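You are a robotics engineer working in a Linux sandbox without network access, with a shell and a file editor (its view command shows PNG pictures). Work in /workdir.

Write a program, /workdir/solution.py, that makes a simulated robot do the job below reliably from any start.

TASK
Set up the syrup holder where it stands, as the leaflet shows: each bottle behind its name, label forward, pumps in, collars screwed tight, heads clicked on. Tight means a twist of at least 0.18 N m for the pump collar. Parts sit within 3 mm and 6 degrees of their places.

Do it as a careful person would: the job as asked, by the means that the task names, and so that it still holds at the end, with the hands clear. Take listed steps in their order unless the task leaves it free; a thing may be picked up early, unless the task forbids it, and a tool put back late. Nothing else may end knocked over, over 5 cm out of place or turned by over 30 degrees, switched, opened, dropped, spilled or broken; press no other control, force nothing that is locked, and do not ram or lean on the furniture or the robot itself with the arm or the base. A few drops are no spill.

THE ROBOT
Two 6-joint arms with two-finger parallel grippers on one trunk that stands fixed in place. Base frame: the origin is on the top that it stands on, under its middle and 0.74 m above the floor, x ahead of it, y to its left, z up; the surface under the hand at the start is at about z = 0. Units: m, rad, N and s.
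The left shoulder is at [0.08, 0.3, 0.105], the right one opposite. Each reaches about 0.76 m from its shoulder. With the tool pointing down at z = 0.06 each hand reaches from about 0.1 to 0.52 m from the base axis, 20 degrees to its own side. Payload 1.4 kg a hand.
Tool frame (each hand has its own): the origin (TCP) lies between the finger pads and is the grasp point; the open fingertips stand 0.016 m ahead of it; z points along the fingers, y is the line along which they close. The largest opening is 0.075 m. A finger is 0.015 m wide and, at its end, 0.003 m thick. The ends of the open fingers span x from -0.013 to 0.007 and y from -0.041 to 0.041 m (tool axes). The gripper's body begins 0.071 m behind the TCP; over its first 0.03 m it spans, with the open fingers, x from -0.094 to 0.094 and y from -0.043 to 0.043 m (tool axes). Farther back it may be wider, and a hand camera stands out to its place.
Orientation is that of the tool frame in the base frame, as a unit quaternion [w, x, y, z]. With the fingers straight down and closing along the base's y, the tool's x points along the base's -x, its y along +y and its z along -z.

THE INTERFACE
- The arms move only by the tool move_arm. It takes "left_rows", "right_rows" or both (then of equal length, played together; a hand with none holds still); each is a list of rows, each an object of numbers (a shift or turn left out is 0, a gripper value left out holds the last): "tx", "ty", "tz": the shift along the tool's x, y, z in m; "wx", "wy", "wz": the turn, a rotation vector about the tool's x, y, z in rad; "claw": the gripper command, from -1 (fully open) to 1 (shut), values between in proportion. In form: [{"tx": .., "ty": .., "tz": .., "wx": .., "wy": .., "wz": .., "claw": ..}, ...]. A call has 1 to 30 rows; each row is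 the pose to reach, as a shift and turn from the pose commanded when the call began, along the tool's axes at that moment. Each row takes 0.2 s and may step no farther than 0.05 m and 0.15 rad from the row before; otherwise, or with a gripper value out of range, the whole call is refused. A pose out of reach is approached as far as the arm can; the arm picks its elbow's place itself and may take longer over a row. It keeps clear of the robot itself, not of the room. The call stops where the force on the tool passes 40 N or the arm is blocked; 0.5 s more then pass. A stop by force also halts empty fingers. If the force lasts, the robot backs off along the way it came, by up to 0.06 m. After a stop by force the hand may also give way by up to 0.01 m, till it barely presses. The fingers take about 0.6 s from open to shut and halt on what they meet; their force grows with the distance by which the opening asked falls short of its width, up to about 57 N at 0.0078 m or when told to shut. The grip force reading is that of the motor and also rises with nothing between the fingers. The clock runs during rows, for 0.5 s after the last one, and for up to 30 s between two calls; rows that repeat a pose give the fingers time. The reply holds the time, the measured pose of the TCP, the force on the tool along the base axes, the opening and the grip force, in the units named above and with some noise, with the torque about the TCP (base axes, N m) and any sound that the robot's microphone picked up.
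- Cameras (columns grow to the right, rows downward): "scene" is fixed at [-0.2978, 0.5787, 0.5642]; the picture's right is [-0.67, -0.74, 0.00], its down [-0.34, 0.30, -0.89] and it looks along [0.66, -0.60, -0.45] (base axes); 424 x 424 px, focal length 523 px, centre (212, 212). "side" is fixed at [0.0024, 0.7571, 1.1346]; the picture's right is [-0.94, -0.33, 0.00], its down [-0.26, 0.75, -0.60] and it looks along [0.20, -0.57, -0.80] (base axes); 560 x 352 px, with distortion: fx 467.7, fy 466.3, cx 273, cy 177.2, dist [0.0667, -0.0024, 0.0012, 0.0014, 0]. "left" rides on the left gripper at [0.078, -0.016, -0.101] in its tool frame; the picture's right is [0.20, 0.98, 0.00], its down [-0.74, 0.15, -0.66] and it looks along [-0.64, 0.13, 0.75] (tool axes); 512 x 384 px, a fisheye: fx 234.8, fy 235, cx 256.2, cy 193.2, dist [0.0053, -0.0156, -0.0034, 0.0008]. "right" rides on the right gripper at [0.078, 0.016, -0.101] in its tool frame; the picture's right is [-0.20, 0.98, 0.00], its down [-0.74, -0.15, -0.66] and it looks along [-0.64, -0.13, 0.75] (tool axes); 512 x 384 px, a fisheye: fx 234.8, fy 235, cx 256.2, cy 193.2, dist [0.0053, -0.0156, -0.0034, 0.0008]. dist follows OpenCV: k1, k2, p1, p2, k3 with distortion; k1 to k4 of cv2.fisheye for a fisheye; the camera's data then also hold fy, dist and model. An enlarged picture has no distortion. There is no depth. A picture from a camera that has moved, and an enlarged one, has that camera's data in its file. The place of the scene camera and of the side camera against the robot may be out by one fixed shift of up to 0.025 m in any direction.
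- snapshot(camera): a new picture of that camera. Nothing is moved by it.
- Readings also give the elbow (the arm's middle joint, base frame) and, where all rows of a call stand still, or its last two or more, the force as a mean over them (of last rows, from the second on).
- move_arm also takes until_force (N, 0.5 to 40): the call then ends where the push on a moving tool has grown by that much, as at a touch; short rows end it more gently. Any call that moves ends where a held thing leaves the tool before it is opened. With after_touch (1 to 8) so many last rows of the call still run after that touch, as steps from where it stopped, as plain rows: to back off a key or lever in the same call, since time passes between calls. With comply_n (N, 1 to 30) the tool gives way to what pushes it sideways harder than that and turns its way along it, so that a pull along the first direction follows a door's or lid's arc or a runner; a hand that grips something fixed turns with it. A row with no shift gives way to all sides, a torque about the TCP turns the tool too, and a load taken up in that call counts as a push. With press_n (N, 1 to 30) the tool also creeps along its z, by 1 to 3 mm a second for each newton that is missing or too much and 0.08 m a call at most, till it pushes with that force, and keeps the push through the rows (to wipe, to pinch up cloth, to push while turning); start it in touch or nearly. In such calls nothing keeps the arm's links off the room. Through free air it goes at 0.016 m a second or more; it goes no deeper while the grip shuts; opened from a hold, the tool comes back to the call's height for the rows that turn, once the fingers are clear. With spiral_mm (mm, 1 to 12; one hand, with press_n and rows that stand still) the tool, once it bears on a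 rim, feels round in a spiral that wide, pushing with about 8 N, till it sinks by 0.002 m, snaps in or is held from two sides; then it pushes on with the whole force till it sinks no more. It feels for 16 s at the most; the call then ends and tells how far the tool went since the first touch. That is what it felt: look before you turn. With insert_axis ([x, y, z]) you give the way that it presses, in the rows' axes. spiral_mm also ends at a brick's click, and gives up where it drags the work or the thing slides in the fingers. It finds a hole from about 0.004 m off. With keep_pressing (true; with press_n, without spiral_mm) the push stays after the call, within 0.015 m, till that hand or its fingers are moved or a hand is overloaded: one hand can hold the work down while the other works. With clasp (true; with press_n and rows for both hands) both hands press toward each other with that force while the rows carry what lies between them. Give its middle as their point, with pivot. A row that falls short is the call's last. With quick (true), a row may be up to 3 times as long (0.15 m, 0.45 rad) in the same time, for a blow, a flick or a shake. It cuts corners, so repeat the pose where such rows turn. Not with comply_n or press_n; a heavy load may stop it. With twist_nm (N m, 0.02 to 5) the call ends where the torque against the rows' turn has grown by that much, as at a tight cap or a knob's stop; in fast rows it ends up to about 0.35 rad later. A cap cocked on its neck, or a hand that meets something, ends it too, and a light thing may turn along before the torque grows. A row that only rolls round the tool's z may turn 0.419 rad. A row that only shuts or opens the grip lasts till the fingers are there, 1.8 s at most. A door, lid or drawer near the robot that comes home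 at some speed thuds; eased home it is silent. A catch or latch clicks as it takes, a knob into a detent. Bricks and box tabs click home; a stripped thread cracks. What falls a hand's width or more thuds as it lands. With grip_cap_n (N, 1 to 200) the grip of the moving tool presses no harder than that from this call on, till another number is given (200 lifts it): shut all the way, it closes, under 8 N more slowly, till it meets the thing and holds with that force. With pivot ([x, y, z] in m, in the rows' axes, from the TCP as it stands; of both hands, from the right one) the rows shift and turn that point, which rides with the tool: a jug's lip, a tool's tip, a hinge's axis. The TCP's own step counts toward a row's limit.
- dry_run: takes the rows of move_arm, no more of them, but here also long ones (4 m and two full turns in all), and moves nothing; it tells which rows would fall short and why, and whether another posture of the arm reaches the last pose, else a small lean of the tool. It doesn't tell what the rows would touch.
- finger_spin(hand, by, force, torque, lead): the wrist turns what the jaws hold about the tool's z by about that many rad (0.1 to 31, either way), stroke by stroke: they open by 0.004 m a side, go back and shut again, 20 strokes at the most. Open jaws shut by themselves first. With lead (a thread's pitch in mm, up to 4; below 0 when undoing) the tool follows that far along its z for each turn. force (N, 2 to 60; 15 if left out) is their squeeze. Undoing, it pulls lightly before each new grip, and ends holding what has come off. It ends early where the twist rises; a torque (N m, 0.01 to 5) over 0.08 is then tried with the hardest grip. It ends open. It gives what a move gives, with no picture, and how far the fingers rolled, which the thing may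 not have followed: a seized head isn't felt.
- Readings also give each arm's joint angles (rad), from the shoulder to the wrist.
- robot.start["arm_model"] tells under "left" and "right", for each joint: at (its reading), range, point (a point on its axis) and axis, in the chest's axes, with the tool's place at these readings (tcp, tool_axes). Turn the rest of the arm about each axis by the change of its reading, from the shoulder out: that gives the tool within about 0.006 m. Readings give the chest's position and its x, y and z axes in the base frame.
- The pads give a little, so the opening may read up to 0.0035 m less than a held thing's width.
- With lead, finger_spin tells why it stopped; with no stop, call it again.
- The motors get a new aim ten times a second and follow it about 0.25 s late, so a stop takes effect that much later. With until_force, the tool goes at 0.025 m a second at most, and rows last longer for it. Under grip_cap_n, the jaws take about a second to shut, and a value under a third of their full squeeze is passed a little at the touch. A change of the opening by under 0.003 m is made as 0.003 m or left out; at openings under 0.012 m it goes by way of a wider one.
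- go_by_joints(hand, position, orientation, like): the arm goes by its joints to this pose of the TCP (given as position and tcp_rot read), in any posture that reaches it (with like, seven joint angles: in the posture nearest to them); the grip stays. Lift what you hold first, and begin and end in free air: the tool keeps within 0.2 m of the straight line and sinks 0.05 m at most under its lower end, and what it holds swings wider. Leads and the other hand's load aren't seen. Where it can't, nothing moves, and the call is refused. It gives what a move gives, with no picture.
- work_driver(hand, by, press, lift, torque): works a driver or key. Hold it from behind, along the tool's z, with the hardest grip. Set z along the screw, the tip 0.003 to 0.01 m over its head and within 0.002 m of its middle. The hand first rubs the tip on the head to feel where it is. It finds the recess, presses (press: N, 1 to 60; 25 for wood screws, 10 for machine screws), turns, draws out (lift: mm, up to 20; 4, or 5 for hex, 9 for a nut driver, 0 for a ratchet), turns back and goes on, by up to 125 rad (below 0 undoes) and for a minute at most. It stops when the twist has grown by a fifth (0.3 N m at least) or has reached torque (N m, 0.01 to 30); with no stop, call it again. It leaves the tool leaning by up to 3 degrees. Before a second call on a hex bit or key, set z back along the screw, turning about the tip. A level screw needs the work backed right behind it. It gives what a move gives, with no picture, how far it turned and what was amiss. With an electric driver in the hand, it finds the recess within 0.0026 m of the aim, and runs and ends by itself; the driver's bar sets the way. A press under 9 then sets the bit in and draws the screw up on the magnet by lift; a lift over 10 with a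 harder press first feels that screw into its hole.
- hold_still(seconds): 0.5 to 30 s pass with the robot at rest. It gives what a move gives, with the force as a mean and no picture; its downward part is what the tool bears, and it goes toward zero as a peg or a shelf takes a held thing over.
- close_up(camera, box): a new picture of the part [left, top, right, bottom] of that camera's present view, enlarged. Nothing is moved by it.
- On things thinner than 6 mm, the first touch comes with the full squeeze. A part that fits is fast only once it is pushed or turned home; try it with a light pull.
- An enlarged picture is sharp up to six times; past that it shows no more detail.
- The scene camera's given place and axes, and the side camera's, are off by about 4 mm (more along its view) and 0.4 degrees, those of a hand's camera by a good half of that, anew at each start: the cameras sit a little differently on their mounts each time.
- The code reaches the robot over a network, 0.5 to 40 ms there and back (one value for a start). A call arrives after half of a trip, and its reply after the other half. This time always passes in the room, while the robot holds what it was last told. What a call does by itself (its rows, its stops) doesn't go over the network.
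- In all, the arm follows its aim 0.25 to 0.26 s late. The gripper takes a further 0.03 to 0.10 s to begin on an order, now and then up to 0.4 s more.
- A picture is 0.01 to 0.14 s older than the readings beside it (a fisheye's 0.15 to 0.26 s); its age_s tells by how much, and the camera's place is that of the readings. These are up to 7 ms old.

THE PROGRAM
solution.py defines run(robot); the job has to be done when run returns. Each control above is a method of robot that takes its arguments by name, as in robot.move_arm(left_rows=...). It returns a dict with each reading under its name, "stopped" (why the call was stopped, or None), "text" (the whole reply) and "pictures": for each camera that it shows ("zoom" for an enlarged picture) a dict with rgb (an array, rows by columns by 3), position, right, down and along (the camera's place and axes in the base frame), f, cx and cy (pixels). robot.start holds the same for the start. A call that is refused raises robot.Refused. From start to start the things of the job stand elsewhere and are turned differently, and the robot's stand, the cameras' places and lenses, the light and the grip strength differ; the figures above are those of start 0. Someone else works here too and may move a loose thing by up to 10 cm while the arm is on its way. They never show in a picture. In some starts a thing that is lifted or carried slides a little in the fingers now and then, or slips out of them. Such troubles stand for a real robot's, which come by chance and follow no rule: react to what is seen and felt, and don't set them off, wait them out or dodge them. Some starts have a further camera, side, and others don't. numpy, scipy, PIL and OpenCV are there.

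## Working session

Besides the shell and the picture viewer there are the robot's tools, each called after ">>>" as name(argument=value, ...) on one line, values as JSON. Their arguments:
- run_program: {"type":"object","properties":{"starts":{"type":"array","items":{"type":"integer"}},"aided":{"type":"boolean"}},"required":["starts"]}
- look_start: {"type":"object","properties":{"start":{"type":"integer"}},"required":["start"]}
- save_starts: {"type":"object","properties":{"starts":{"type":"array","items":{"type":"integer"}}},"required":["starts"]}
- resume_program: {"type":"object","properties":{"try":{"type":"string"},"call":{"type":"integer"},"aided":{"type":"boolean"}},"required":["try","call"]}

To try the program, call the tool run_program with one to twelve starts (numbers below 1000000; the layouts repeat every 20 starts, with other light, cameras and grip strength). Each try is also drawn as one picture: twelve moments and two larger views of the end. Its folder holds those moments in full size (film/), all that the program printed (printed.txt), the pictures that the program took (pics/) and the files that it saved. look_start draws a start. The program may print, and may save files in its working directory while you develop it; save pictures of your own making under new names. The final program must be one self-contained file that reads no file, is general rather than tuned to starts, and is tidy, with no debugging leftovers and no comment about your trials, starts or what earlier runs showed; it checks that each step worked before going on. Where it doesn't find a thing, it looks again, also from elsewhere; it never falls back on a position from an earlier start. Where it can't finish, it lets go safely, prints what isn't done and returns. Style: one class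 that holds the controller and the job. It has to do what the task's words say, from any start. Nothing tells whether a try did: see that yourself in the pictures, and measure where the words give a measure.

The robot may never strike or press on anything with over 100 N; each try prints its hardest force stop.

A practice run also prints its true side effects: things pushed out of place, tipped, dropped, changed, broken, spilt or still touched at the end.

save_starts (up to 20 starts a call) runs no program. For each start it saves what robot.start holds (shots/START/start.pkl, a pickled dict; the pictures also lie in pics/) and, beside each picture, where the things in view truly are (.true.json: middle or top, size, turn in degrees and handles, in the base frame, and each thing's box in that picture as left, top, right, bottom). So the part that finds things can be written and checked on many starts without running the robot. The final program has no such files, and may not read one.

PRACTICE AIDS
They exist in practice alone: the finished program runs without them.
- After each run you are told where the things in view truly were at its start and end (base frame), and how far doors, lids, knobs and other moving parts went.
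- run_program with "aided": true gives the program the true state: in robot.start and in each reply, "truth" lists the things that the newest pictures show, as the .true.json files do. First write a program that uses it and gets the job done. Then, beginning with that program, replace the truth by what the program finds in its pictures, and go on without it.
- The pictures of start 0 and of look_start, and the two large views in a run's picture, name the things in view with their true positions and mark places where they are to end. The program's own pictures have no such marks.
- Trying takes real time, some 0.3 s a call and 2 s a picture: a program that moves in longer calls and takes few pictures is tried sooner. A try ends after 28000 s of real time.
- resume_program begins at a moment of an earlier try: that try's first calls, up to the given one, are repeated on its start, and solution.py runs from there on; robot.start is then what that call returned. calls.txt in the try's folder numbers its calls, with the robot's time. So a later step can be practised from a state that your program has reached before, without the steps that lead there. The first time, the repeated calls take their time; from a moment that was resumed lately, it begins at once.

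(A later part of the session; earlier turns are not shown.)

View /workdir/pics/slip329.png

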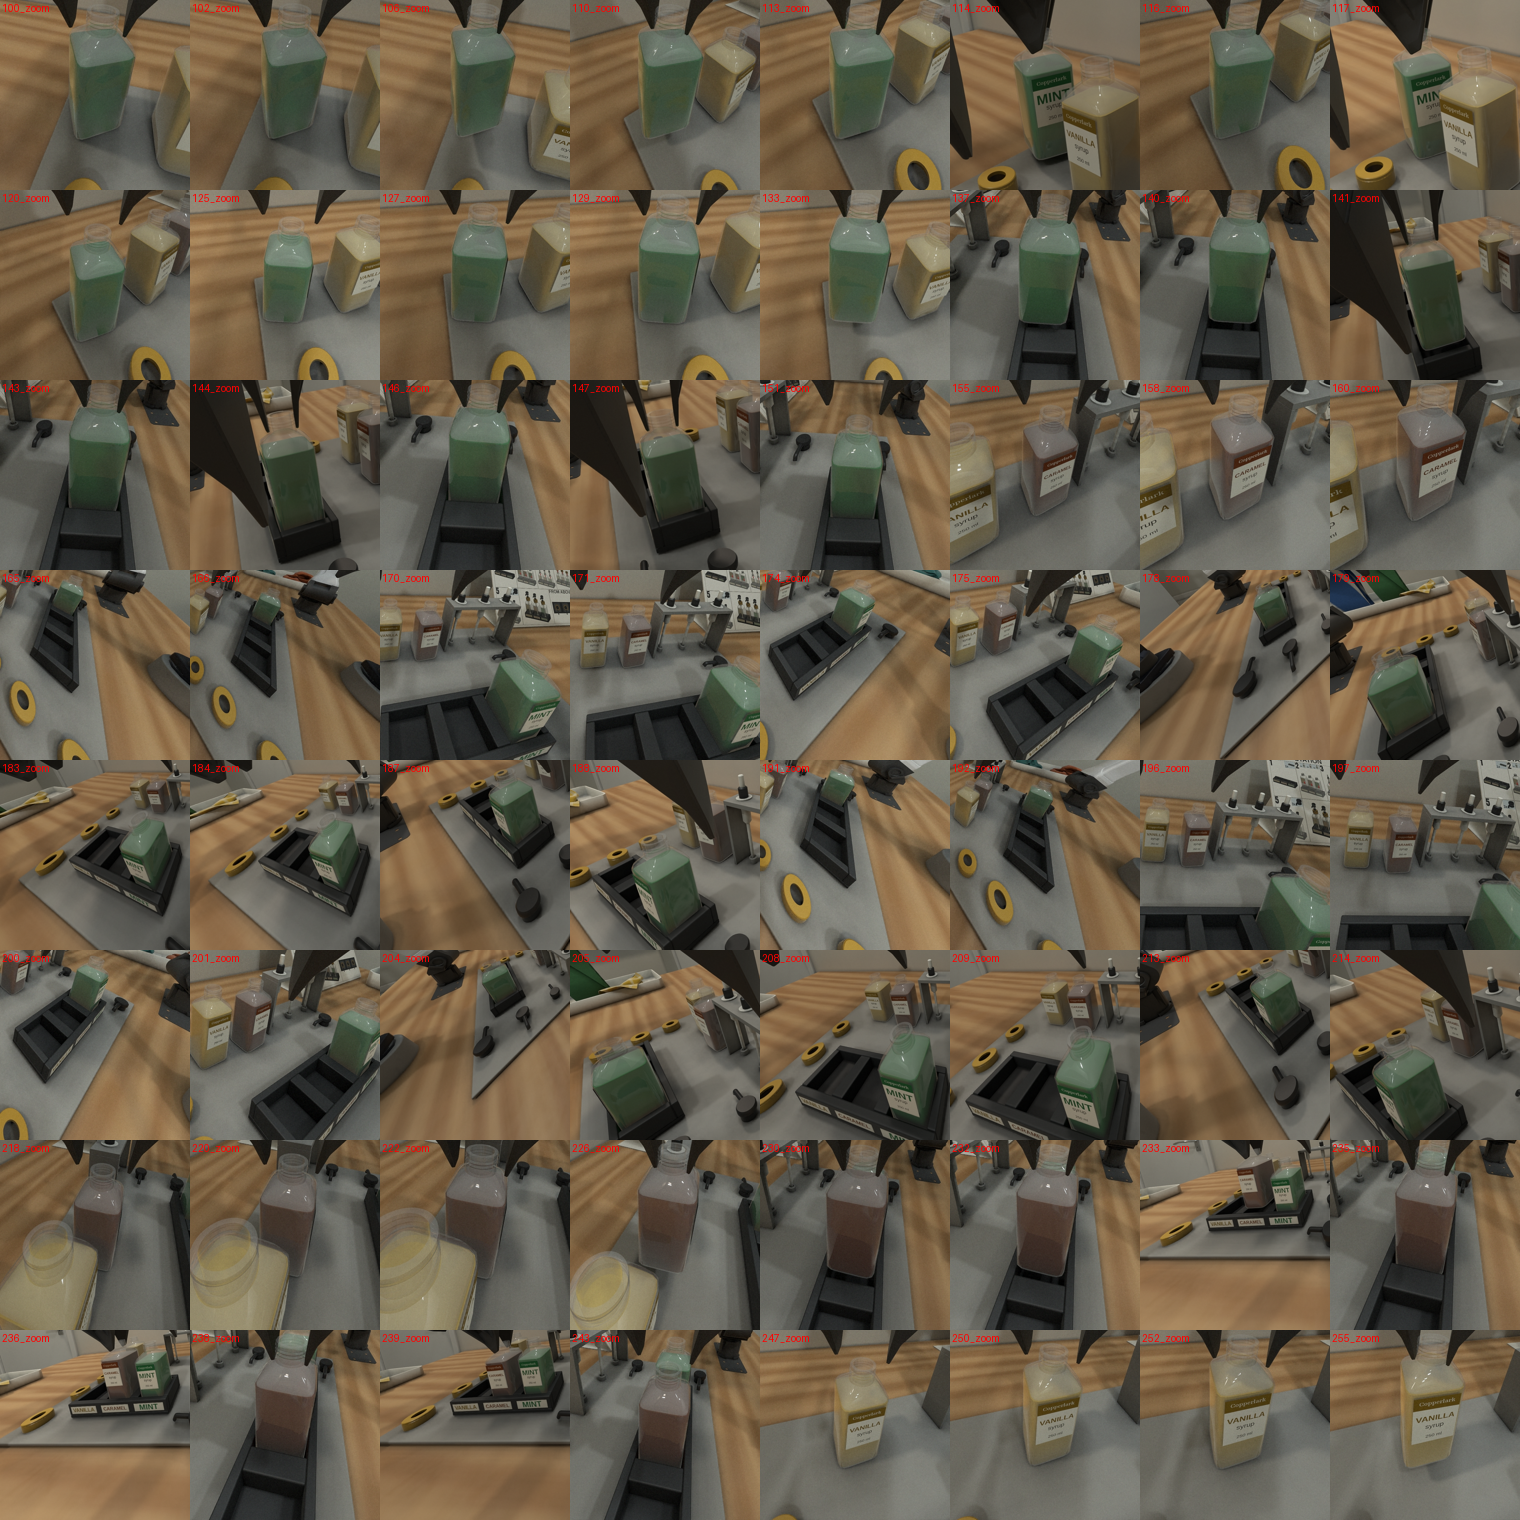

